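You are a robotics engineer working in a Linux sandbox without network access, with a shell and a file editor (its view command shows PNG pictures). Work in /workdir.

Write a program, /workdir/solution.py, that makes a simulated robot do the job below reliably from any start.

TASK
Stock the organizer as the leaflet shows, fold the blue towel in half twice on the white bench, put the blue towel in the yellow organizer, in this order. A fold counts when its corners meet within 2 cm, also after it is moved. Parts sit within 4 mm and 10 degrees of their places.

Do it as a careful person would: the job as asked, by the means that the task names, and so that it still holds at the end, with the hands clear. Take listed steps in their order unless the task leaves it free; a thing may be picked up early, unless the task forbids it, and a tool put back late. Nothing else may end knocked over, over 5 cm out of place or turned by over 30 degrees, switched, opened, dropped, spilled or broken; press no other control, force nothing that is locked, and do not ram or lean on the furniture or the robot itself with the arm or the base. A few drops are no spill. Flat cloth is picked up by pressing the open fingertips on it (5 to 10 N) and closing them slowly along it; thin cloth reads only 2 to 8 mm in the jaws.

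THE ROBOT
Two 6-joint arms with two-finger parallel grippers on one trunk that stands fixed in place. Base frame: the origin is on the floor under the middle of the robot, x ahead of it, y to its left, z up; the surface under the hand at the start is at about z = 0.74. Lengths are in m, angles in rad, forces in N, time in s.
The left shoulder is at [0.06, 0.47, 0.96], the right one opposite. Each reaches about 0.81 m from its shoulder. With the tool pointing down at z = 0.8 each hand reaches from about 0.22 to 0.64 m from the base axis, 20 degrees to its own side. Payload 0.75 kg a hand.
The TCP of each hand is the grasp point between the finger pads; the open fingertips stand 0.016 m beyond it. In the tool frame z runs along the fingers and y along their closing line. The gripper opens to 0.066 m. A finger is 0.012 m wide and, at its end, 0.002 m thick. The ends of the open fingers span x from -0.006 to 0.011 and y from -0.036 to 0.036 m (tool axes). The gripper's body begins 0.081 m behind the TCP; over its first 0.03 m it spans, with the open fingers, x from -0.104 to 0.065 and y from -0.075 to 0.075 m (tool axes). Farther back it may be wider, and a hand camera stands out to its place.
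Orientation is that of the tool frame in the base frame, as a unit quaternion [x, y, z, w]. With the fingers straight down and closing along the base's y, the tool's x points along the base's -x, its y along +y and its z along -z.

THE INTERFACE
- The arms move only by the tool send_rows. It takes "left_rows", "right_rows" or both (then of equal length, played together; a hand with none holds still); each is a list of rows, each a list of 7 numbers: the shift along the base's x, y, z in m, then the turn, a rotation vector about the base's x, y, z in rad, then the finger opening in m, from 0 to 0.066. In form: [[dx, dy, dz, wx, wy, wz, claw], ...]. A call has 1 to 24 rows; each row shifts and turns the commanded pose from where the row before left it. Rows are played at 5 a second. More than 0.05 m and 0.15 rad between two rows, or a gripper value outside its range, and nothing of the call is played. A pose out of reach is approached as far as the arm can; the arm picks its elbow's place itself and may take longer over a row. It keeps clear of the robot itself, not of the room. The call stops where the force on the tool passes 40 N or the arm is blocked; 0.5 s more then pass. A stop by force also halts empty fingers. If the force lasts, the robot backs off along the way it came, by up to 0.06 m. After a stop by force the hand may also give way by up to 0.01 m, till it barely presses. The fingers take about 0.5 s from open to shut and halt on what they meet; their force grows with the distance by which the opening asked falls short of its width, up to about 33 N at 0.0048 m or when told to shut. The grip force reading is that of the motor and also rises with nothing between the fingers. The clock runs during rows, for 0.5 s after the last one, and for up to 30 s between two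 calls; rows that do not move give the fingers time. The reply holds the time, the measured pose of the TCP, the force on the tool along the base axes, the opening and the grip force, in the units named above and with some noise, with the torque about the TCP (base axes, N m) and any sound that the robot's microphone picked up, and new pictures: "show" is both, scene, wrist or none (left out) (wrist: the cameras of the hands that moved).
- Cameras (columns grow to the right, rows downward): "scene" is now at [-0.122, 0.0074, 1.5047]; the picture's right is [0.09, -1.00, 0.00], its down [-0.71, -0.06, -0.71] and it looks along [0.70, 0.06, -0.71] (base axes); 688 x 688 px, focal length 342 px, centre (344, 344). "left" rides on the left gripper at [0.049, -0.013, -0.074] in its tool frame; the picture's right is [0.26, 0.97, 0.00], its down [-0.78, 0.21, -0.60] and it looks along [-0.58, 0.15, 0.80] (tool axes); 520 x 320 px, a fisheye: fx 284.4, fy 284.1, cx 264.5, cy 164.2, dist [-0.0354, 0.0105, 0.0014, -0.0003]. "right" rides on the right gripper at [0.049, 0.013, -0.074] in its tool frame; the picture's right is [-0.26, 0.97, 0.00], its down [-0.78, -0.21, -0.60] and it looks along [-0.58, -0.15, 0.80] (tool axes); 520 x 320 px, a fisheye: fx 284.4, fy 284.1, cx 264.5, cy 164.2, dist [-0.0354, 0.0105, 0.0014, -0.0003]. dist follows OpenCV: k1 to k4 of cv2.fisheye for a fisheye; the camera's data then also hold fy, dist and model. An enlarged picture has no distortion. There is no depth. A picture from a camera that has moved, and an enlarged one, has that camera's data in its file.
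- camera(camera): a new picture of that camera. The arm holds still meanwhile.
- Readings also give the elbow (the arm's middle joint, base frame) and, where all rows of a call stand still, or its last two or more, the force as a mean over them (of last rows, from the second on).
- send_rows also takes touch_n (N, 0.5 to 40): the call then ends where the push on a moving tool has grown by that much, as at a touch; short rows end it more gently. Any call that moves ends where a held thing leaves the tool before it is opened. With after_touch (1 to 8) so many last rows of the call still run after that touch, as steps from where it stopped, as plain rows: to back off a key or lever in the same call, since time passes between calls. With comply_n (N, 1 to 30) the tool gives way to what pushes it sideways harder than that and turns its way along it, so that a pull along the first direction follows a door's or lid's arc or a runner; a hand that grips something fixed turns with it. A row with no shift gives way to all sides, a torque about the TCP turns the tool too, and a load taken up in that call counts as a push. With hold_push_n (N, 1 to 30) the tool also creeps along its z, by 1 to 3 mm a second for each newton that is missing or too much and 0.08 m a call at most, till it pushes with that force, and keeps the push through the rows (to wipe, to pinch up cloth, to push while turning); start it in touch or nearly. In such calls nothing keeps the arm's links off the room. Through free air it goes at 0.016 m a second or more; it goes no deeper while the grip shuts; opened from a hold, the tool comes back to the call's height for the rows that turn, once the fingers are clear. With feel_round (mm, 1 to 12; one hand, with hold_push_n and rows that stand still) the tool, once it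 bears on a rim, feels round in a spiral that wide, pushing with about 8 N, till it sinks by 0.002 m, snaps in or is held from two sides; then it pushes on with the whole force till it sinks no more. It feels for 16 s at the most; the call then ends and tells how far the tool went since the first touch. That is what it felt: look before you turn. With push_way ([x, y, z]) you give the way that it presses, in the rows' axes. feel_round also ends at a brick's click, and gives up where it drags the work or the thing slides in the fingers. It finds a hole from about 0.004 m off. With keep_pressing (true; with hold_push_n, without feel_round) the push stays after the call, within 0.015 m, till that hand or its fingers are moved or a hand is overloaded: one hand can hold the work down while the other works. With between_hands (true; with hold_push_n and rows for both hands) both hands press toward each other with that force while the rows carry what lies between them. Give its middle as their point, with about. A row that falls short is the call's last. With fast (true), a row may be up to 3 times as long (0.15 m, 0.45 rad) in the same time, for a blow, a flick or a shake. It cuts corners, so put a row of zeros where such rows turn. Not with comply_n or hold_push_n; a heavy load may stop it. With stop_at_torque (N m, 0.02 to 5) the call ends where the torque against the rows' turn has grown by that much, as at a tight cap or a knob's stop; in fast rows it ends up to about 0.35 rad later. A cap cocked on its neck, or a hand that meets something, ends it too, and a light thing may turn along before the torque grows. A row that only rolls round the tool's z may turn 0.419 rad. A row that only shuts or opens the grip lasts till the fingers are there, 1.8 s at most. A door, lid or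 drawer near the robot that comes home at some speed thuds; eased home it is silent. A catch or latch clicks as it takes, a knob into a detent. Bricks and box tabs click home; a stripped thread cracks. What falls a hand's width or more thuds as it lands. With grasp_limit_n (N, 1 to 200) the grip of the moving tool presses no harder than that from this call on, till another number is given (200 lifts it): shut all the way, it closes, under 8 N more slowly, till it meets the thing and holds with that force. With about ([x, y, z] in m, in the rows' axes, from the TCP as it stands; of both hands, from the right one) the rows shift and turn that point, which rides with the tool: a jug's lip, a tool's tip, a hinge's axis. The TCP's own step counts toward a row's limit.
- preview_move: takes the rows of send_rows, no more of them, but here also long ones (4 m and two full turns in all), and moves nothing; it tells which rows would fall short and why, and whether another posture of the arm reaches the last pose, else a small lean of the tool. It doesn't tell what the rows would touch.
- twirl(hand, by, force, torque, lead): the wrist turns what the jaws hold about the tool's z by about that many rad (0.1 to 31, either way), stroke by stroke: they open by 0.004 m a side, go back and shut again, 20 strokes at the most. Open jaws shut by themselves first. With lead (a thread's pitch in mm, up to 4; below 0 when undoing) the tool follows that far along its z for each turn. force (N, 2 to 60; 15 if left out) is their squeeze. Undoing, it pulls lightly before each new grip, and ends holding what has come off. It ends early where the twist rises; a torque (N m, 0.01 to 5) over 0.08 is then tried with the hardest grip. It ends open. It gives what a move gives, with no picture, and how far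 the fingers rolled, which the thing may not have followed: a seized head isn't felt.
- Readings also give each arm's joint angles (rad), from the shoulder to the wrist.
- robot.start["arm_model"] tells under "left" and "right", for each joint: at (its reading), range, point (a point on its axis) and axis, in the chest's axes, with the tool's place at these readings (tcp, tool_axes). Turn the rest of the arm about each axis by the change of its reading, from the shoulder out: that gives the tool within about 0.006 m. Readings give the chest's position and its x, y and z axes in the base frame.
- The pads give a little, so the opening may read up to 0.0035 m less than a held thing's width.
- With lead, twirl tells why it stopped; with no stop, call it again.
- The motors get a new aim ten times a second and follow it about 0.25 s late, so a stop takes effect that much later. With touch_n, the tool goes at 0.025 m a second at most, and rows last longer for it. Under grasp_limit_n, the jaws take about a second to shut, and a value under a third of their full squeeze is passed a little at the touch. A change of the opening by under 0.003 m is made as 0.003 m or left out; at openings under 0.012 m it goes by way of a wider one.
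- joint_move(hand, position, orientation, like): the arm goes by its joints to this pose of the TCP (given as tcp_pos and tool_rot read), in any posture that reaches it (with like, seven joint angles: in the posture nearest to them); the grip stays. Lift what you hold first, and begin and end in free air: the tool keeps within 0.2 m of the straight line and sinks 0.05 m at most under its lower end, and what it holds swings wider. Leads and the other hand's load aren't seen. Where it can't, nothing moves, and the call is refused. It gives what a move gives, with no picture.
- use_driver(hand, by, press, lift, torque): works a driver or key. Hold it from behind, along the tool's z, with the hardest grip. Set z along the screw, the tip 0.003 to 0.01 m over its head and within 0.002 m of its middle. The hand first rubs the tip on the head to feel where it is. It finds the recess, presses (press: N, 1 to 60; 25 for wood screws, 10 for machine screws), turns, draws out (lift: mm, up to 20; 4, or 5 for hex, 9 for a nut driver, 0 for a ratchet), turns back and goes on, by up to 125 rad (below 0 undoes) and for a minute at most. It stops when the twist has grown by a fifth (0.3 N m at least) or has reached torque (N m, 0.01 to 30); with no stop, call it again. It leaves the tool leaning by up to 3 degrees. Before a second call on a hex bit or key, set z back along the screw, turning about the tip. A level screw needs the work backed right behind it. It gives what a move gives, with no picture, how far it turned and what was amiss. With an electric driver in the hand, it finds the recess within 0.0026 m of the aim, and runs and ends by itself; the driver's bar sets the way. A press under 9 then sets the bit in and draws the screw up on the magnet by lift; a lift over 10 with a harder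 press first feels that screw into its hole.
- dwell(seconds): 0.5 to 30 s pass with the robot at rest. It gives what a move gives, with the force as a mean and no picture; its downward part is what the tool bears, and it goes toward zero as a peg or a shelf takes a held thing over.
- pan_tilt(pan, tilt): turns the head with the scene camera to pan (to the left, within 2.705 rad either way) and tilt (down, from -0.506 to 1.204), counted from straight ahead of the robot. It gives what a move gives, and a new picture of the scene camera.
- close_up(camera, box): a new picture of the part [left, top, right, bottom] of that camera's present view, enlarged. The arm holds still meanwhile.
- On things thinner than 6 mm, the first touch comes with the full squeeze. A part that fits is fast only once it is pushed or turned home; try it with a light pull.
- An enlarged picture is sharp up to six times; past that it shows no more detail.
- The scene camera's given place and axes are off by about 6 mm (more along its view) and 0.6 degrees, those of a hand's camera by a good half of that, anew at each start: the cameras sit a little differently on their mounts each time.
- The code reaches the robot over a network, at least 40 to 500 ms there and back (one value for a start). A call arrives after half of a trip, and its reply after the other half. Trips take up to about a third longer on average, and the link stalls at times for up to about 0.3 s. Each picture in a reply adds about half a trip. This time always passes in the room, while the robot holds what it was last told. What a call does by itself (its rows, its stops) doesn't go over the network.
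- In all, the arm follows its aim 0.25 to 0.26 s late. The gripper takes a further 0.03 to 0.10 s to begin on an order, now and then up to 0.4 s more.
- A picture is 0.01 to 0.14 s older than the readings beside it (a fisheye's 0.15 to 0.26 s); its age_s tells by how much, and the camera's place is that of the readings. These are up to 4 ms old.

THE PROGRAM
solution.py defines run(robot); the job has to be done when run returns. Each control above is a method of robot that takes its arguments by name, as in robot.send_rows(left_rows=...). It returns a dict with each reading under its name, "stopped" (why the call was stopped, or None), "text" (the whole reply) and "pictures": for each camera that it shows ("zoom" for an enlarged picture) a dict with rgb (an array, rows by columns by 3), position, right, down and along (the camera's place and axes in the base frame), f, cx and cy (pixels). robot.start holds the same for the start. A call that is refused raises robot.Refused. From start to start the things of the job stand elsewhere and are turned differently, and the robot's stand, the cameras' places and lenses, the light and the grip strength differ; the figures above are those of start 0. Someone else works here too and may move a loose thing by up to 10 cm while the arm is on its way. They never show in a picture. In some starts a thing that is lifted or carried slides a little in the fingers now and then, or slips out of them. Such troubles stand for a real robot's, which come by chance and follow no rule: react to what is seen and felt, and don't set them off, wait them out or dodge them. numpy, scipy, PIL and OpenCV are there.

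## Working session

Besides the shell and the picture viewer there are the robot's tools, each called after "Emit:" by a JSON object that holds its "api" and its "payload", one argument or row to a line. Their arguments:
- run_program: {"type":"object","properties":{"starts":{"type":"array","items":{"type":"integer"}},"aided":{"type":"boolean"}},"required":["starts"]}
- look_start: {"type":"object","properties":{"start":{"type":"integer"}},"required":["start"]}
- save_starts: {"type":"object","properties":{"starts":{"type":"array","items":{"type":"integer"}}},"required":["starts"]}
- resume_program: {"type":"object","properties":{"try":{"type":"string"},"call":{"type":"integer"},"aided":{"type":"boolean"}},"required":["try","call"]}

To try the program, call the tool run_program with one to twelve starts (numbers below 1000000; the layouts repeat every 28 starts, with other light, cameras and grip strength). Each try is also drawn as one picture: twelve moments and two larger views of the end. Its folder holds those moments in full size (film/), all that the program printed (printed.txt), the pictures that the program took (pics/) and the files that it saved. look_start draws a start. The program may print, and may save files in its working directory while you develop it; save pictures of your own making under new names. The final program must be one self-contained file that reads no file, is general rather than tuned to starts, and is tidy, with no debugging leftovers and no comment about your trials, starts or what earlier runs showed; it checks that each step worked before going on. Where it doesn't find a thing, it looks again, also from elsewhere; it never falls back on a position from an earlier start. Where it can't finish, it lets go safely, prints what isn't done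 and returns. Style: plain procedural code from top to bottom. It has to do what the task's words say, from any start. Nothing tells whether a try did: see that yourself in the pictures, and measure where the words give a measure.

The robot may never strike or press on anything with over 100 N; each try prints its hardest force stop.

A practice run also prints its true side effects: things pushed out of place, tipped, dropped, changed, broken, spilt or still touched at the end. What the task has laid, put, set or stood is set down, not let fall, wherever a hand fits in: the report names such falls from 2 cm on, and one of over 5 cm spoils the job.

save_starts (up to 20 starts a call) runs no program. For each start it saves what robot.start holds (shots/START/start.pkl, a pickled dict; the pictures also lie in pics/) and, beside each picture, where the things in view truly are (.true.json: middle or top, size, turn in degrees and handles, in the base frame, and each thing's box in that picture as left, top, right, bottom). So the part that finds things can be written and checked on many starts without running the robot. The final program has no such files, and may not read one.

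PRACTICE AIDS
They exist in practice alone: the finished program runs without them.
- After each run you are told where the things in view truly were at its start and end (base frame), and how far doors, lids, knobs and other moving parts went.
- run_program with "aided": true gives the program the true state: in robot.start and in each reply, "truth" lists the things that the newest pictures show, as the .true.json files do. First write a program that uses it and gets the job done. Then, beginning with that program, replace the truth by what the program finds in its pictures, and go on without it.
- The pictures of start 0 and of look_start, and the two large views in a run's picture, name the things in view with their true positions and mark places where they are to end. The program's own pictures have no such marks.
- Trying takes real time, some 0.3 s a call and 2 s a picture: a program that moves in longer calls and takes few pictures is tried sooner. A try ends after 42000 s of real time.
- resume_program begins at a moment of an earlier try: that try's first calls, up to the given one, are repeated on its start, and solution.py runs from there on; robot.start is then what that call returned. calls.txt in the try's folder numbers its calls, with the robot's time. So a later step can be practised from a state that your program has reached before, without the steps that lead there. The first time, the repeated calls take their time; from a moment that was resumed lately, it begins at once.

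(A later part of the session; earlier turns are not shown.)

```bash
cd /workdir; ls runs | tail -14; for s in 10 11 20; do echo "== $s"; grep -E "MOVE|BACK|SEARCH|NOPLAN|RAKE|DROP|STOP|GIVEUP|True|False" runs/116_start$s/log.txt | cut -c1-200 | head -60; done
```

```text
115_start8
115_start9
116_start1
116_start10
116_start11
116_start13
116_start2
116_start20
116_start21
116_start23
116_start24
116_start25
116_start5
116_start7
== 10
73 MOVE 1.5 in brass nipple right cost 1.3 (0, 0.009) seated 
104        True 0
108 MOVE 2 in brass nipple right cost 0.0 (0, 0.018) seated 
132        True 0
136 MOVE 2.5 in brass nipple right cost 0.0 (0, 0.018) seated 
157        True 0
161 MOVE 3 in brass nipple right cost 0.0 (0, 0.018) seated 
185        True 0
189 MOVE 3.5 in brass nipple right cost 0.1 (0, 0.018) seated 
214        True 0
219 MOVE 4 in brass nipple right cost 0.0 (0, 0.018) seated 
244        True 0
249 MOVE 1.5 in black nipple right cost 2.6 (0.15, 0.009) seated 
278        True 0
283 MOVE 2 in black nipple right cost 0.3 (0, 0.018) seated 
312        True 0
316 MOVE 2.5 in black nipple right cost 0.4 (0, 0.018) seated 
345        True 0
349 MOVE 3 in black nipple right cost 0.4 (0, 0.018) seated 
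364 DROP
368 SEARCH
444 MOVE 3.5 in black nipple right cost 6.4 (0.95, 0.018) standing [ 0.39  -0.382  0.74 ]
482 MOVE 3.5 in black nipple right cost 0.0 (0, 0.018) seated 
509        True 0
513 MOVE 4 in black nipple right cost 0.4 (0, 0.018) seated 
537        True 0
546 SEARCH
621 SEARCH
702 SEARCH
719 GIVEUP time limit
== 11
86 MOVE 1.5 in brass nipple right cost 3.7 (0.42, 0.009) seated 
130        True 0
136 MOVE 2 in brass nipple right cost 1.0 (0.3, 0.018) seated 
165        True 0
170 MOVE 2.5 in brass nipple right cost 0.1 (0.15, 0.018) seated 
198        True 0
204 MOVE 3 in brass nipple right cost 0.0 (0, 0.018) seated 
232        True 0
238 MOVE 3.5 in brass nipple right cost 0.0 (0, 0.018) seated 
268        True 0
273 MOVE 4 in brass nipple right cost 0.1 (0, 0.018) seated 
306        True 0
311 MOVE 1.5 in black nipple right cost 3.8 (0.15, 0.018) standing [0.326 0.066 0.74 ]
338 MOVE 1.5 in black nipple left cost 1.3 (0, 0.009) seated 
373        True 0
378 MOVE 2 in black nipple right cost 3.1 (0.42, 0.018) seated 
432        True 1
438 MOVE 2.5 in black nipple right cost 0.8 (0.3, 0.018) seated 
475        True 0
481 MOVE 3 in black nipple right cost 0.5 (0.15, 0.018) seated 
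501   STOP row 5 (right hand): the held thing left the tool; the commanded pose is [0.0, 0.2, 0.0] [0.4, -0.3, 0.1]
504 SEARCH
591 MOVE 3.5 in black nipple right cost 3.3 (0.55, 0.018) standing [ 0.582 -0.318  0.74 ]
626 MOVE 3.5 in black nipple right cost 0.0 (0, 0.018) seated 
655        True 0
660 MOVE 4 in black nipple right cost 0.4 (0, 0.018) seated 
692        True 0
702 SEARCH
727 GIVEUP time limit
== 20
72 MOVE 1.5 in brass nipple right cost 5.0 (0.42, 0.009) seated 
130        True 2
134 MOVE 2 in brass nipple right cost 0.8 (0.3, 0.018) seated 
161        True 0
166 MOVE 2.5 in brass nipple right cost 0.1 (0.15, 0.018) seated 
180 DROP
184 SEARCH
189 MOVE 3 in brass nipple right cost 0.1 (0.15, 0.018) seated 
219        True 0
224 MOVE 3.5 in brass nipple right cost 0.0 (0, 0.018) seated 
257        True 1
262 MOVE 4 in brass nipple right cost 0.0 (0, 0.018) seated 
283        True 0
287 MOVE 2 in black nipple right cost 2.7 (0.3, 0.018) standing [0.358 0.098 0.74 ]
311 NOPLAN 2.5 in brass nipple
311 SEARCH
318 NOPLAN 2.5 in brass nipple
318 SEARCH
318 NOPLAN 2.5 in brass nipple
318 SEARCH
318 NOPLAN 2.5 in brass nipple
318 SEARCH
318 NOPLAN 2.5 in brass nipple
318 SEARCH
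318 NOPLAN 2.5 in brass nipple
318 SEARCH
426 MOVE 1.5 in black nipple right cost 5.9 (0.55, 0.009) seated 
470        True 0
474 MOVE 2 in black nipple right cost 0.7 (0.3, 0.018) seated 
516        True 1
521 MOVE 2.5 in black nipple right cost 0.1 (0.15, 0.018) seated 
546        True 0
551 MOVE 3 in black nipple right cost 0.3 (0, 0.018) seated 
577        True 0
582 MOVE 3.5 in black nipple right cost 2.0 (0.42, 0.018) seated 
608        True 0
613 MOVE 4 in black nipple right cost 0.3 (0, 0.018) seated 
640        True 0
649 SEARCH
649 NOPLAN 2.5 in brass nipple
649 SEARCH
696 MOVE 2.5 in brass nipple left cost 11.3 (0.95, 0.018) standing [0.358 0.13  0.74 ]
713 GIVEUP time limit
```

```bash
cd /workdir; wc dev/p*.py dev/x_*.py; cat dev/p3_stock.py
```

```text
   484   2647  22188 dev/p1_core.py
   411   2707  21708 dev/p2_see.py
   573   3625  29606 dev/p3_stock.py
   124    785   6368 dev/p4_slide.py
   776   5285  41901 dev/p5_towel.py
   302   2038  16002 dev/p6_fold.py
     8     19    435 dev/pm.py
    65    277   3875 dev/x_dev.py
     7     85    483 dev/x_gath.py
     8     48    493 dev/x_par.py
    54    490   4000 dev/x_resume.py
    31    249   2429 dev/x_towel.py
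  2843  18255 149488 total


# ---------------------------------------------------------------- keeping the gripper clear of things

# The gripper's rail, cameras and motor as boxes in the tool's axes: middle and half size.
BODY = [((0, 0, -0.096), (0.03, 0.075, 0.015)), ((0.056, 0, -0.082), (0.011, 0.025, 0.011)),
        ((-0.07, 0, -0.12), (0.034, 0.025, 0.025)), ((0, 0, -0.16), (0.04, 0.035, 0.05))]
MAP = level_grid((0.55, 0.05), 0.8, 0.002)[200:-200]
MARGINS = {0.002: np.inf, 0.005: 3.0, 0.009: 1.0, 0.015: 0.3}    # what it costs to come closer to a thing


def gripper_points(opening):
    parts = [finger_points(opening, side) for side in (-1, 1)]
    for middle, half in BODY:
        box = np.stack(np.meshgrid(*[np.linspace(-1, 1, int(size / 0.009) + 2) for size in half]), -1).reshape(-1, 3)
        parts.append(middle + box[(np.abs(box[:, 0]) == 1) | (box[:, 2] == 1)] * half)
    return np.vstack(parts)


def height_map(but=None):
    """How high things stand on the bench."""
    gap, local = organizer_gap(MAP), in_organizer(MAP)
    heights = np.where((-0.005 < gap) & (gap < 0) & (local[..., 0] > -0.058), WALL, ground(MAP))
    behind, aside = at_leaflet(MAP)
    heights = np.maximum(heights, BENCH + np.clip(3 * behind + 0.015, 0, 0.29) * (aside < 0.218))
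    heights = np.maximum(heights, BENCH + 0.06 * TOP['towel'])
    for nipple in NIPPLES:
        if nipple is not but and nipple['state'] in ('loose', 'seated'):
            end = nipple['length'] / 2 * nipple['axis']
            offset = MAP[..., :2] - nipple['middle'][:2]
            along = np.clip(offset @ end[:2] / max(end[:2] @ end[:2], 1e-9), -1, 1)
            top = nipple['middle'][2] + abs(end[2]) + nipple['radius'] * norm(nipple['axis'][:2])
            heights = np.maximum(heights, top * (norm(offset - along[..., None] * end[:2]) < nipple['radius'] + 0.001))
    return heights.astype(np.float32)


def widened(heights, margin):
    return cv2.dilate(heights, cv2.getStructuringElement(cv2.MORPH_ELLIPSE, (2 * round(margin / 0.002) + 1,) * 2))


def height_at(heights, points):
    cells = np.clip(np.rint((points[..., :2] - MAP[0, 0, :2]) / 0.002).astype(int), 0, np.subtract(heights.shape, 1))
    return heights[cells[..., 0], cells[..., 1]]


def sunk(heights, points, positions, axes):
    """How deep the tool's points lie under a height map, for each pose."""
    placed = positions[..., None, :] + points @ np.swapaxes(axes, -1, -2)
    return (height_at(heights, placed) - placed[..., 2]).max(-1)


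def travel(robot, hand, goal, heights, load=(), grip=None):
    """Goes up, over what stands in the way, and down to a pose, with a load given as points in the tool's axes.
    Tells whether nothing stopped it."""
    start = tcp(hand)
    points = np.vstack([gripper_points(ARM[hand]['width']), gripper_points(grip or 0), np.reshape(load, (-1, 3))])
    positions, axes = map(np.array, zip(start, *line(hand, start, goal, 0.04)))
    need = positions[:, 2] + sunk(widened(heights, 0.022), points, positions, axes) + 0.018
    need = np.max([need, np.r_[need[1:], goal[0][2]], np.r_[start[0][2], need[:-1]]], axis=0)
    k = 0
    while k < len(need) - 1:
        ahead = k + 1 + np.argmax((need[k + 1:] - need[k]) / np.arange(1, len(need) - k))
        need[k:ahead + 1] = np.linspace(need[k], need[ahead], ahead - k + 1)
        k = ahead
    positions[:, 2] = need
    way = list(zip(positions, axes))
    path = (line(hand, start, way[0], 0.025) + way[:1]) * bool(need[0] > start[0][2] + 0.004) + way[1:]
    if need[-1] > goal[0][2] + 0.004:
        path += way[-1:] + line(hand, way[-1], goal, 0.025)
    return not follow(robot, {hand: path + path[-1:]}, grip)['stopped']


def park(robot, hand):
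    for _ in range(3):
        if norm(tcp(hand)[0] - parked(hand)[0]) > 0.05:
            travel(robot, hand, parked(hand), height_map())


def look_pose(hand, near, nipple, points, worth, opening, load=None):
    """A free pose close to this one from which the hand's camera sees enough of these points, by what each is worth."""
    shifts = np.array(np.meshgrid(np.arange(-0.04, 0.07, 0.02), np.arange(-0.045, 0.05, 0.015), np.arange(0, 0.17, 0.015)))
    shifts, turns = shifts.reshape(3, -1).T, np.array([0, -0.4, 0.4, -0.9, 0.9])[:, None]
    pivot, flat = points[np.argmax(worth)], rot_z(yaw_of(hand, near))
    positions = pivot + (near[0] - pivot + shifts * [-1, 1, 1] @ flat.T) @ np.swapaxes(rot_z(turns[:, 0]), 1, 2)
    positions, axes = positions.reshape(-1, 3), np.repeat(rot_z(turns[:, 0]) @ near[1], len(shifts), axis=0)
    carried = [] if load is None else [load]
    free = reaches(hand, positions, axes, REACH + 0.005)
    bulk = np.vstack([gripper_points(opening)] + carried)
    free[free] = sunk(widened(height_map(), 0.009), bulk, positions[free], axes[free]) < -0.015
    camera, heights = ARM[hand]['camera'], height_map(nipple)
    local = (points - positions[:, None]) @ axes
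    hidden = covered(camera, finger_hulls(opening) + carried, 8)
    hidden[:12], hidden[-12:], hidden[:, :12], hidden[:, -12:] = 1, 1, 1, 1
    seen = sample(camera, local, hidden, 1) == 0
    eyes = positions + axes @ camera['pos']
    for distance in np.arange(0.016, 0.13, 0.008):
        on_the_way = points + distance * unit(eyes[:, None] - points)
        seen &= height_at(heights, on_the_way) < on_the_way[..., 2]
    costs = 2 * np.maximum(1 - seen @ worth, 0) + (5 * norm(shifts) + 0.4 * np.abs(turns)).ravel() + 10 * ~free
    log('    look pose', mm(positions[np.argmin(costs)] - near[0]), '%.2f seen %.2f' % (costs.min(), (seen @ worth)[np.argmin(costs)]))
    return positions[np.argmin(costs)], axes[np.argmin(costs)]


def point_of(hand, point):
    """Where a point given in the tool's axes is."""
    position, axes = tcp(hand)
    return position + axes @ point


def lift(robot, hand, height, step=0.006):
    position, axes = tcp(hand)
    move(robot, hand, position + height * UP, axes, step)


def lower(robot, hand, point, depth):
    """Lowers a point of the tool by the shoulder alone, so that it keeps to one arc however long that joint sticks."""
    q = inverse(hand, *tcp(hand))
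    q[1] += depth / norm((point_of(hand, point) - SHOULDER[hand])[:2])
    follow(robot, {hand: [forward(hand, q)]})


def aim(robot, hand, point, target, within, way=UP):
    """Brings a point of the tool on the line that rises this way from a target, with the waist and the wrist,
    which have the least friction."""
    def place(q):
        position, axes = forward(hand, q)
        offset = position + axes @ point - target
        return (offset - offset[2] * way)[:2]

    for _ in range(4):
        q = inverse(hand, *tcp(hand))
        if norm(place(q)) < within:
            break
        turns = np.eye(6)[[0, 4]]
        slopes = np.column_stack([place(q + 0.001 * turn) - place(q) for turn in turns]) / 0.001
        step = np.linalg.solve(slopes.T @ slopes + 0.0005 * np.eye(2), -slopes.T @ place(q))
        follow(robot, {hand: [forward(hand, q + np.clip(step, -0.04, 0.04) @ turns)]})


# ---------------------------------------------------------------- planning how to move a nipple

PADS = np.array([0.0015, 0, 0.008])    # the point of the tool that is put on a nipple's axis
GRIPS = [(tilt, depth) for tilt in (0, 0.15, 0.3, 0.42, 0.55, 0.68, 0.8, 0.95, -0.15, -0.3, -0.55, -0.8, -0.95, 1.25, 1.55)
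         for depth in (0.009, 0.018, 0.032)]
UPRIGHT = rot_z(np.radians(np.arange(0, 360, 15)))
ENDWISE = np.array([abs(tilt) < 1 for tilt, _ in GRIPS])    # the grips with which a nipple can be stood up
AWKWARD = np.array([10 * max(tilt - 0.35, 0) + 3 * max(-tilt, 0) for tilt, _ in GRIPS])    # for finding a hole


def opening_for(nipple):
    return 2 * nipple['radius'] + 0.013


def frames_of(nipple):
    """The turns that take an upright nipple to this one's pose and leave the fingers' closing line level."""
    if nipple['axis'][2] > 0.7:
        return UPRIGHT
    return np.array([rot_z(bearing(nipple['axis']) + end) @ rot_y(way * np.pi / 2) for end in (0, np.pi) for way in (-1, 1)])


def grasps(hand, nipple, middle, frames, layers):
    """For each grip, the cost and the pose of the best way to hold the nipple at this place."""
    tilts, depths = np.array(GRIPS).T
    axes = frames @ (rot_y(-tilts) @ DOWN)[:, None]
    positions = middle + frames[..., 2] * (nipple['length'] / 2 - depths)[:, None, None] - axes @ PADS
    positions[..., 2] += 0.003 * (frames is not UPRIGHT)
    fine = reaches(hand, positions, axes) & reaches(hand, positions + 0.12 * UP, axes, REACH + 0.012)
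    fine &= ((depths < nipple['length'] / 2) & (ENDWISE | (frames is not UPRIGHT)))[:, None]
    q = np.abs(inverse(hand, positions, axes))
    costs = np.where(fine, 0.3 * q[..., 3] + 0.1 * q[..., 5], np.inf)
    costs += (2 * tilts ** 2 + 0.3 * (tilts < 0) + np.select([depths < 0.01, depths > 0.02], [0.5, 0.2]))[:, None]
    costs += 2 * np.bincount(nipple['failed'], minlength=len(GRIPS))[:, None]
    points = gripper_points(opening_for(nipple))
    for margin, cost in MARGINS.items():
        left = np.isfinite(costs)
        costs[left] += np.where(sunk(layers[margin], points, positions[left], axes[left]) > -margin / 2, cost, 0)
    best = np.arange(len(GRIPS)), costs.argmin(1)
    return costs[best], list(zip(positions[best], axes[best]))


def carry_plan(hand, picks, puts, then):
    """The best grip for taking a nipple and putting it down, to be seated or left standing or lying."""
    grip = np.argmin(picks[0] + puts[0])
    return {'cost': (picks[0] + puts[0])[grip], 'hand': hand, 'grip': grip, 'pick': picks[1][grip], 'put': puts[1][grip], 'then': then}


def free_spots(heights, room):
    spots = MAP[40:240:16, 120:540:16].reshape(-1, 3).copy()
    spots[:, 2] = ground(spots)
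    return spots[(height_at(widened(heights, room), spots) < np.minimum(spots[:, 2], FLOOR) + 0.001) & (bench_margin(spots) > room - 0.005)]


def plan_move(nipple, aside=False):
    """The best way to the nipple's hole: straight there, or first to a free spot where it can be gripped anew."""
    heights, lying = height_map(nipple), nipple['axis'][2] < 0.7
    layers = {margin: widened(heights, margin) for margin in MARGINS}
    picks = {hand: grasps(hand, nipple, nipple['middle'], frames_of(nipple), layers) for hand in ARM}
    seats = {hand: grasps(hand, nipple, seat_of(nipple) + 0.004 * UP, UPRIGHT, layers) for hand in ARM}
    seats = {hand: (costs + AWKWARD, poses) for hand, (costs, poses) in seats.items()}
    best = min((carry_plan(hand, picks[hand], seats[hand], 'seated') for hand in ARM), key=lambda plan: plan['cost'])
    if aside or lying:
        best['cost'] = np.inf
    hands = [hand for hand in ARM if picks[hand][0].min() < np.inf]
    for spot in free_spots(heights, 0.04) if hands and best['cost'] > 3.5 else ():
        if norm((spot - nipple['middle'])[:2]) > 0.08 * aside:
            there = {hand: grasps(hand, nipple, spot + nipple['length'] / 2 * UP, UPRIGHT, layers) for hand in ARM}
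            plan = min((carry_plan(hand, picks[hand], there[hand], 'standing') for hand in hands), key=lambda plan: plan['cost'])
            onward = min(99, *((there[hand][0] + seats[hand][0]).min() for hand in ARM))
            plan.update(spot=spot, cost=plan['cost'] + 2 + onward + 0.5 * norm(spot - nipple['middle']))
            best = min(best, plan, key=lambda plan: plan['cost'])
    for spot in free_spots(heights, 0.065) if lying and best['cost'] > 50 else ():
        for hand in hands:
            frames = frames_of({'axis': at(unit((spot - SHOULDER[hand])[:2]), 0)})
            there = grasps(hand, nipple, spot + nipple['radius'] * UP, frames, layers)
            plan = carry_plan(hand, picks[hand], there, 'lying')
            plan['cost'] += 12 + there[0][ENDWISE].min()
            best = min(best, plan, key=lambda plan: plan['cost'])
    return best


def next_move():
    """The nipple to move next and its plan: brass before black, and short before long unless that is hard."""
    todo = in_state('loose')
    row, options = [nipple for nipple in todo if nipple['kind'] == todo[0]['kind']], []
    for nipple in row:
        options.append((nipple, plan_move(nipple)))
        if options[-1][1]['cost'] < 12:
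            break
    best = min(options, key=lambda option: option[1]['cost'])
    if best[1]['cost'] < 50:
        return best
    for nipple in sorted(todo, key=lambda other: norm(other['middle'][:2] - row[0]['middle'][:2]))[1:]:
        if not nipple['moves'] and norm(nipple['middle'][:2] - row[0]['middle'][:2]) < 0.15:
            plan = plan_move(nipple, aside=True)
            if plan['cost'] < np.inf:
                return nipple, plan
    return row[0], None


# ---------------------------------------------------------------- keeping track of the things

def place_organizer(pose):
    ORGANIZER['pose'] = pose
    for nipple in NIPPLES:
        if nipple['state'] == 'seated':
            nipple['middle'] = seat_of(nipple)


def in_state(state):
    return [nipple for nipple in NIPPLES if nipple['state'] == state]


def look_over_bench(robot):
    """Parks the arms and finds the organizer, the leaflet and the towel with the scene camera. Returns its views."""
    for hand in ARM:
        park(robot, hand)
    for middle, half in (((0.55, 0.03), 0.31), ((0.5, 0.0), 0.45), ((0.5, -0.1), 0.26)):
        views = [scene_look(robot, middle, half), scene_look(robot, (0.66, -0.36), 0.26), scene_look(robot, (0.38, -0.42), 0.26)]
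        pose = find_organizer(views[0])
        if pose is not None and find_leaflet(views[:2]):
            break
    else:
        raise GiveUp('the organizer or the leaflet is not to be seen')
    if not in_state('seated') or organizer_gap(organizer_corners(pose)).max() > 0.015:
        place_organizer(pose)
    TOP['towel'] = is_blue(sample(views[0], MAP + 0.02 * UP)) & (bench_margin(MAP) > 0.03)
    return views


def bore_shows(view, nipple):
    """How much of a seated nipple's dark bore shows at the height of its top."""
    tops = level_grid(nipple['middle'], 0.0045, 0.001, FLOOR + nipple['length']).reshape(-1, 1, 3)
    bore, rim = (sample(view, tops + np.array(ring(0, radius, range(0, 360, 30)))[:, ::-1], view['classes'])[..., 2].mean(1)
                 for radius in (0.6 * nipple['bore'], nipple['radius'] - 0.001))
    return (bore - rim * (nipple['kind'] == 'brass')).max()


def check_nipples(robot, views):
    """Counts the nipples as lost that don't show where they are thought to be. Returns a view of the organizer."""
    block = read_view(scene_zoom(robot, on_organizer([-0.09, 0], BLOCK + 0.03), 0.18), 'scene')
< truncated lines 294-295 >
...eated'):
        log('   check', nipple['name'], '%.2f' % bore_shows(block, nipple))
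        if bore_shows(block, nipple) < 0.25:
            nipple['state'] = 'lost'
    for nipple in in_state('loose'):
        others = [other for other in NIPPLES if other is not nipple]
        score = fit_resting([without(bench_only(view), others) for view in views], nipple, row_of(nipple))[1]
        log('   check', nipple['name'], '%.2f' % score)
        if score < 0.15:
            nipple['state'] = 'lost'
    return block


def search_nipples(robot, hand_views):
    """Looks for the lost nipples, on the bare bench first, from the head and then from the hands."""
    views = look_over_bench(robot)
    views = [bench_only(view) for view in views + [check_nipples(robot, views)] + hand_views]
    known = [np.vstack([at(corner, z) for corner in organizer_corners() for z in (BENCH, WALL + 0.004)])]
    if TOP['towel'].any():
        known.append(np.vstack([MAP[TOP['towel']] + [0, y, z] for y, z in ((0.012, 0), (-0.012, 0), (0, 0.03))]))
    for hand, poses in ((None, []), ('right', [pair[1] for pair in SURVEY[::2]]), ('left', [pair[0] for pair in SURVEY[6:]])):
        if in_state('lost'):
            for pose in poses:
                travel(robot, hand, (np.add(pose[:3], [-0.02, 0, 0.02]), tool(*pose[3:])), height_map(), grip=OPEN)
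                views.append(bench_only(hand_look(robot, hand)))
            if hand:
                park(robot, hand)
            keep_views(views)
            find_nipples([blanked(view, known) for view in views], ['standing', 'lying'])
            find_nipples(views, ['standing', 'lying'])
    for nipple in in_state('loose'):
        if norm(nipple['middle'] - seat_of(nipple)) < 0.007 and nipple['axis'][2] > 0.7:
            nipple.update(state='seated', middle=seat_of(nipple))


def foot_of(nipple, held):
    """The lower end of a held nipple, whose middle and axis are given in the tool's axes."""
    return held[0] - nipple['length'] / 2 * held[1]


def fit_held(view, pose, nipple, held):
    """How the nipple sits in the fingers now: it may have slid along or across itself, or swung between the pads."""
    def sitting(rows):
        middles = held[0] - PADS + rows[:, :3] @ [np.cross([0, 1, 0], held[1]), [0, 1, 0], held[1]]
        return PADS + np.einsum('nij,nj->ni', rot_y(rows[:, 3]), middles), rot_y(rows[:, 3]) @ held[1]

    def score(rows):
        middles, axes = sitting(rows)
        middles, axes = pose[0] + middles @ pose[1].T, axes @ pose[1].T
        return (0.5 * nipple_scores([view], nipple, middles, axes) + 2 * nipple_edges(view, nipple, middles, axes)
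                - 0.02 * np.log1p(np.abs(rows / steps)).sum(1))

    steps = np.array([0.001, 0.0005, 0.001, 0.01])
    rows = np.array(np.meshgrid(np.arange(-6, 7, 2), 0, np.arange(-12, 13, 2), np.arange(-60, 61, 4))).reshape(4, -1).T * steps
    starts = [np.zeros(4), *rows[np.argsort(-score(rows))[:4]]]
    row = max((climb(score, start, steps, 3) for start in starts), key=lambda fit: fit[1])[0]
    return tuple(part[0] for part in sitting(row[None]))


def upright_at(nipple, held, axes, foot):
    """The tool's pose, near these axes, that has the held nipple upright with its foot there."""
    axis = axes @ held[1]
    axes = rot(unit(np.cross(axis, UP)) * np.arccos(min(axis[2], 1))) @ axes
    return foot - axes @ foot_of(nipple, held), axes


def look_at_held(robot, hand, nipple, held):
    """Returns the hand's view without the nipples, and how the held one sits in the fingers."""
    view, (position, axes) = hand_look(robot, hand), tcp(hand)
    held = fit_held(view, (position, axes), nipple, held)
    nipple.update(middle=position + axes @ held[0], axis=axes @ held[1])
    keep('over', hand, view, nipple, held)
    return without(view, NIPPLES), held


# ---------------------------------------------------------------- stocking the organizer

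# Where to aim from a hole's middle, away from the shoulder and to the side, as long as the nipple lands on the rim.
NUDGES = 0.001 * np.array([(0, 0), (0, 0), (-1.3, 0), (0, 1.3), (0, -1.3), (1.3, 0), (0, 0), (-1.5, 1.5), (-1.5, -1.5), (1.5, 1.5), (1.5, -1.5), (-2.6, 0)])


def holding(hand, nipple):
    return abs(ARM[hand]['width'] + 0.001 - 2 * nipple['radius']) < 0.003


def take(robot, nipple, plan, hand_views):
    """Looks at the nipple from close by and grips it. Returns its middle and axis in the tool's axes, or None."""
    hand, (position, axes), opening = plan['hand'], plan['pick'], opening_for(nipple)
    outline = nipple_outline(nipple, nipple['middle'], nipple['axis'], 0.003)
    hover = look_pose(hand, (position - 0.045 * axes[:, 2], axes), nipple, outline, np.full(len(outline), 1 / len(outline)), OPEN)
    travel(robot, hand, hover, height_map(), grip=OPEN)
    hand_views.append(hand_look(robot, hand))
    row, score = fit_closely(without(hand_views[-1], [other for other in NIPPLES if other is not nipple]), nipple)
    log('  look %.2f' % score, mm(row - row_of(nipple), 1)); keep('look', hand, hand_views[-1], nipple)
    if score < 1.05:
        nipple['not_at'].append(nipple['middle'][:2])
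        nipple['state'] = 'lost'
        return None
    turn = rot_z((row - row_of(nipple))[2:].sum())
    offset, axes = turn @ (position - nipple['middle']), turn @ axes
    rest_at(nipple, row)
    position = nipple['middle'] + offset
    hand_views.clear()
    hold_still(robot, hand, [opening])
    if travel(robot, hand, (position + 0.022 * UP, axes), height_map(nipple)):
        aim(robot, hand, PADS, position + axes @ PADS, 0.0012)
        move(robot, hand, position, axes, 0.012)
        aim(robot, hand, PADS, position + axes @ PADS, 0.0012)
        hold_still(robot, hand, [0, 0])
    log('    shut w', ARM[hand]['width'], mm(tcp(hand)[0] - position, 1))
    if not holding(hand, nipple):
        let_go_of(robot, hand, nipple, 'lost')
        return None
    plan['pick'] = position, axes = tcp(hand)
    nipple['state'] = 'held'
    middle, axis = (nipple['middle'] - position) @ axes * [1, 0, 1], unit(nipple['axis'] @ axes * [1, 0, 1])
    return middle, axis * np.copysign(1, axis @ plan['put'][1][2])


def let_go_of(robot, hand, nipple, state):
    hold_still(robot, hand, [opening_for(nipple)])
    lift(robot, hand, 0.04, 0.02)
    nipple['state'] = state


def stand(robot, hand, nipple, held, axes, spot):
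    """Stands the held nipple on the bench or in the tray."""
    foot = at(spot, ground(spot))
    travel(robot, hand, upright_at(nipple, held, axes, foot + 0.02 * UP), height_map(), nipple_outline(nipple, *held))
    if not holding(hand, nipple):
        return let_go_of(robot, hand, nipple, 'lost')
    held = look_at_held(robot, hand, nipple, held)[1]
    move(robot, hand, *upright_at(nipple, held, axes, foot + 0.007 * UP), 0.008)
    lift(robot, hand, foot[2] - 0.002 - point_of(hand, foot_of(nipple, held))[2], 0.004)
    rest_at(nipple, point_of(hand, foot_of(nipple, held))[:2])
    log('    stood', mm(point_of(hand, foot_of(nipple, held)) - foot, 1))
    let_go_of(robot, hand, nipple, 'loose')


def lay(robot, hand, nipple, held, pose):
    """Lays the held nipple down, with the tool in this pose."""
    travel(robot, hand, (pose[0] + 0.02 * UP, pose[1]), height_map(), nipple_outline(nipple, *held))
    move(robot, hand, *pose, 0.006)
    rest_at(nipple, np.r_[point_of(hand, held[0])[:2], bearing(tcp(hand)[1] @ held[1])])
    let_go_of(robot, hand, nipple, 'loose' if holding(hand, nipple) else 'lost')


def rake(robot, nipple):
    """Rolls a nipple that lies out of the hands' reach toward the robot with the fingertips. Tells whether there was room."""
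    TOP['heights'] = widened(height_map(nipple), 0.006)
    middle, opening = at(nipple['middle'], ground(nipple['middle']) + 0.006), min(nipple['length'] - 0.016, 0.05)
    for hand in ARM if nipple['axis'][2] < 0.7 else ():
        way = np.cross(UP, nipple['axis'])
        way *= np.copysign(1, way @ (middle - SHOULDER[hand]))
        pose, stroke = level_tips(hand, middle + 0.045 * way, bearing(way), 0.3, 0.95), np.outer(np.arange(0, 0.085, 0.008), -way)
        swept = nipple_outline(nipple, nipple['middle'], nipple['axis']) + 0.75 * stroke[:, None]
        if (pose is not None and sunk(TOP['heights'], gripper_points(opening), pose[0] + stroke, pose[1]).max() < 0
                and height_at(TOP['heights'], swept).max() < middle[2]):
            log('RAKE', hand)
            if travel(robot, hand, pose, height_map(), grip=opening):
                follow(robot, {hand: [(position, pose[1]) for position in pose[0] + stroke]})
            lift(robot, hand, 0.04, 0.02)
            return True
    return False


def sinks_in(robot, hand, foot, target):
    """Lowers the foot of a held nipple through a target in a hole's mouth, but no further than makes a light push on the rim.
    Tells whether it went in."""
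    def height():
        return point_of(hand, foot)[2] - target[2]

    for _ in range(3):
        if height() > 0.008:
            lower(robot, hand, foot, height() - 0.006)
    arm = target - SHOULDER[hand]
    aim(robot, hand, foot, target, 0.0004, UP - at(arm, 0) * arm[2] / (arm[:2] @ arm[:2]))
    out = rot_z(bearing(arm))  #dev
    log('      aimed', mm((point_of(hand, foot) - target) @ out, 1), ARM[hand]['force'])
    lag, sent, give = 0, 0, np.interp(norm(tcp(hand)[0] - HAND * tcp(hand)[1][:, 2] - SHOULDER[hand]), [0.45, 0.58], [0.0055, 0.009])
    start = height()
    while lag < give and height() > -0.0055:
        before, step = height(), 0.0035 + 0.5 * max(height(), 0)
        lower(robot, hand, foot, step)
        sent += step
        lag += (step - before + height()) * (1 if abs(height()) < 0.003 else 0.5)
        log('      sink', mm((point_of(hand, foot) - target) @ out, 1), mm(lag, 1), ARM[hand]['force'])
    if height() > -0.0055:
        lower(robot, hand, foot, start - height() - sent - 0.004)
        return False
    return True


def measure_hole(robot, hand, nipple, held, axes):
    """Brings the held nipple over its hole, by way of a pose from which that shows. Returns what fit_block does."""
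    ways = heading(np.linspace(0, 2 * np.pi, 16, endpoint=False)).T
    empty = [other for other in NIPPLES if other['state'] != 'seated']
    rims = on_organizer(np.vstack([other['place'] + 1.2 * other['hole'] * ways for other in empty]), BLOCK + 0.001)
    worth = np.repeat([0.065 if other is nipple else 0.03 for other in empty], len(ways))
    over = upright_at(nipple, held, axes, on_organizer(nipple['place'], BLOCK + 0.018))
    aside = look_pose(hand, over, nipple, rims, worth, ARM[hand]['width'], nipple_outline(nipple, *held))
    views = []
    for pose in [aside, over][int(norm(aside[0] - over[0]) < 0.001):]:
        if holding(hand, nipple) and norm(tcp(hand)[0] - pose[0]) > 0.01:
            travel(robot, hand, pose, height_map(), nipple_outline(nipple, *held))
        if not holding(hand, nipple):
            return None, held
        view, held = look_at_held(robot, hand, nipple, held)
        views.append(view)
    return fit_block(views, nipple), held


def seat(robot, hand, nipple, held, axes):
    """Lowers the held nipple into its hole. Returns how it sits in the fingers if it is still held."""
    mouth = None
    for attempt, nudge in enumerate(NUDGES):
        h0, m0 = held, on_organizer(nipple['place'], BLOCK) if mouth is None else mouth
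        if attempt % 3 == 0:
            measured, held = measure_hole(robot, hand, nipple, held, axes)
        else:
            view, held = look_at_held(robot, hand, nipple, held)
            measured = fit_block([view], nipple)
        if not holding(hand, nipple):
            return let_go_of(robot, hand, nipple, 'lost')
        log('    over', None if measured is None else mm(measured[0] - m0, 1), 'dfoot', mm(foot_of(nipple, held) - foot_of(nipple, h0), 1))
        if measured is not None:
            mouth = measured[0]
            place_organizer(measured[1])
        elif attempt % 3 == 0:
            break
        foot = foot_of(nipple, held)
        move(robot, hand, *upright_at(nipple, held, axes, mouth + 0.011 * UP), 0.006)
        if sinks_in(robot, hand, foot, mouth + rot_z(bearing(mouth - SHOULDER[hand]))[:, :2] @ nudge):
            log('       True', attempt)
            lift(robot, hand, mouth[2] - BLOCK + FLOOR + 0.003 - point_of(hand, foot)[2], 0.005)
            held = look_at_held(robot, hand, nipple, held)[1]
            log('      end', mm(point_of(hand, foot_of(nipple, held)) - mouth, 1), ARM[hand]['force'])
            if point_of(hand, foot_of(nipple, held))[2] < mouth[2] - 0.008:
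                nipple.update(middle=seat_of(nipple), axis=UP)
                return let_go_of(robot, hand, nipple, 'seated')
        lift(robot, hand, mouth[2] + 0.018 - point_of(hand, foot_of(nipple, held))[2], 0.008)
    return held


def move_nipple(robot, nipple, plan, hand_views):
    hand, origin = plan['hand'], nipple['middle']
    log('MOVE', nipple['name'], hand, 'cost %.1f' % plan['cost'], GRIPS[plan['grip']], plan['then'], plan.get('spot', ''))
    park(robot, 'left' if hand == 'right' else 'right')
    hand_views.clear()
    held = take(robot, nipple, plan, hand_views)
    if held is None:
        return
    if plan['then'] == 'lying':
        lay(robot, hand, nipple, held, plan['put'])
    elif plan['then'] == 'standing':
        stand(robot, hand, nipple, held, plan['put'][1], plan['spot'])
    else:
        held = seat(robot, hand, nipple, held, plan['put'][1])
        if held is not None:
            log('BACK')
            nipple['failed'].append(plan['grip'])
            stand(robot, hand, nipple, held, plan['pick'][1], origin)
            look_over_bench(robot)


def stock_organizer(robot, hand_views):
    """Puts the nipples into their holes. Those that aren't found or can't be gripped are tried again after the others."""
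    views = look_over_bench(robot)
    find_nipples(views + hand_views, ['standing'])
    log('FOUND', ORGANIZER, LEAFLET); log_truth(); experiment(robot)
    for _ in range(4):
        missing = 0
        for _ in range(50):
            if len(in_state('lost')) > missing:
                log('SEARCH'); search_nipples(robot, hand_views); log_truth()
                missing = len(in_state('lost'))
            if not in_state('loose'):
                break
            nipple, plan = next_move()
            nipple['moves'] += 1
            if plan is not None and nipple['moves'] <= 10:
                move_nipple(robot, nipple, plan, hand_views)
                continue
            log('NOPLAN', nipple['name'])
            if nipple['moves'] > 10 or not rake(robot, nipple):
                nipple['not_at'].append(nipple['middle'][:2])
            nipple['state'] = 'lost'
        check_nipples(robot, look_over_bench(robot))
        if len(in_state('seated')) == len(NIPPLES):
            return
        for nipple in NIPPLES:
            nipple.update(not_at=[], moves=0)
```

```bash
cd /workdir; ls runs/116_start10 | head -50; sed -n '/^349 MOVE/,/^444 MOVE/p' runs/116_start10/log.txt | cut -c1-220; cat dev/e60.py
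```

```text
b032.pkl
b041.pkl
calls.txt
film
film.png
k000_look.pkl
k001_over.pkl
k002_over.pkl
k003_look.pkl
k004_over.pkl
k005_over.pkl
k006_look.pkl
k007_over.pkl
k008_over.pkl
k009_look.pkl
k010_over.pkl
k011_over.pkl
k012_look.pkl
k013_over.pkl
k014_over.pkl
k015_look.pkl
k016_over.pkl
k017_over.pkl
k018_over.pkl
k019_look.pkl
k020_over.pkl
k021_over.pkl
k022_over.pkl
k023_look.pkl
k024_over.pkl
k025_over.pkl
k026_over.pkl
k027_look.pkl
k028_over.pkl
k029_over.pkl
k030_over.pkl
k031_look.pkl
k032_look.pkl
k033_over.pkl
k034_look.pkl
k035_over.pkl
k036_over.pkl
k037_look.pkl
k038_over.pkl
k039_over.pkl
k040_over.pkl
k041_final.pkl
log.txt
pics
printed.txt
349 MOVE 3 in black nipple right cost 0.4 (0, 0.018) seated 
349     look pose [0, 0, 0] 0.00 seen 1.00
356   look 1.68 [-0.1, -1.0]
361     shut w 0.0254 [-0.4, 0.0, 0.3]
364 DROP
368 SEARCH
372    check 1.5 in brass nipple 0.28
372    check 2 in brass nipple 1.00
372    check 2.5 in brass nipple 1.00
372    check 3 in brass nipple 1.00
372    check 3.5 in brass nipple 1.00
372    check 4 in brass nipple 1.00
372    check 1.5 in black nipple 1.00
372    check 2 in black nipple 1.00
372    check 2.5 in black nipple 1.00
372    check 3.5 in black nipple -0.25
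372    check 4 in black nipple 0.76
444 TRUTH se:712/90 se:1/0 se:1/0 se:4/0 se:4/0 se:3/0 se:2/0 se:2/0 se:2/0 lo:773/90 lo:7/90 lo:6/0
444 MOVE 3.5 in black nipple right cost 6.4 (0.95, 0.018) standing [ 0.39  -0.382  0.74 ]

_seat = seat; DROPPED = []; DROPS = {1: {4: 'here'}, 10: {9: 'here'}, 20: {2: (0.03, -0.05, 0.55)}, 25: {8: 'here'}}; SPAN = 640
def seat(robot, hand, nipple, held, axes):
    k = [n is nipple for n in NIPPLES].index(True); where = DROPS.get(start_no(), {}).get(k)
    if where and k not in DROPPED:
        DROPPED.append(k); p, A = tcp(hand); foot = point_of(hand, foot_of(nipple, held))
        if where != 'here': foot = on_organizer(where[:2], 0); foot[2] = ground(foot); A = axes
        A2 = A @ rot_y(0.55 if where == 'here' else where[2])
        travel(robot, hand, (foot + 0.016 * UP - A2 @ foot_of(nipple, held), A2), height_map(), nipple_outline(nipple, *held)); log('DROP')
        hold_still(robot, hand, [OPEN] * 4); return let_go_of(robot, hand, nipple, 'lost')
    return _seat(robot, hand, nipple, held, axes)
def run(robot):
    views = begin(robot); LIMIT[0] = TRUTH['time'] + SPAN
    try: stock_organizer(robot, views)
    except GiveUp as e: log('GIVEUP', e)
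    log_truth(); keep('final', 'right', scene_look(robot, (0.5, -0.1), 0.35), NIPPLES[0])
    pickle.dump((ARM, SCENE, NIPPLES, ORGANIZER, LEAFLET, TOP, WHITE), open('state.pkl', 'wb'))
```

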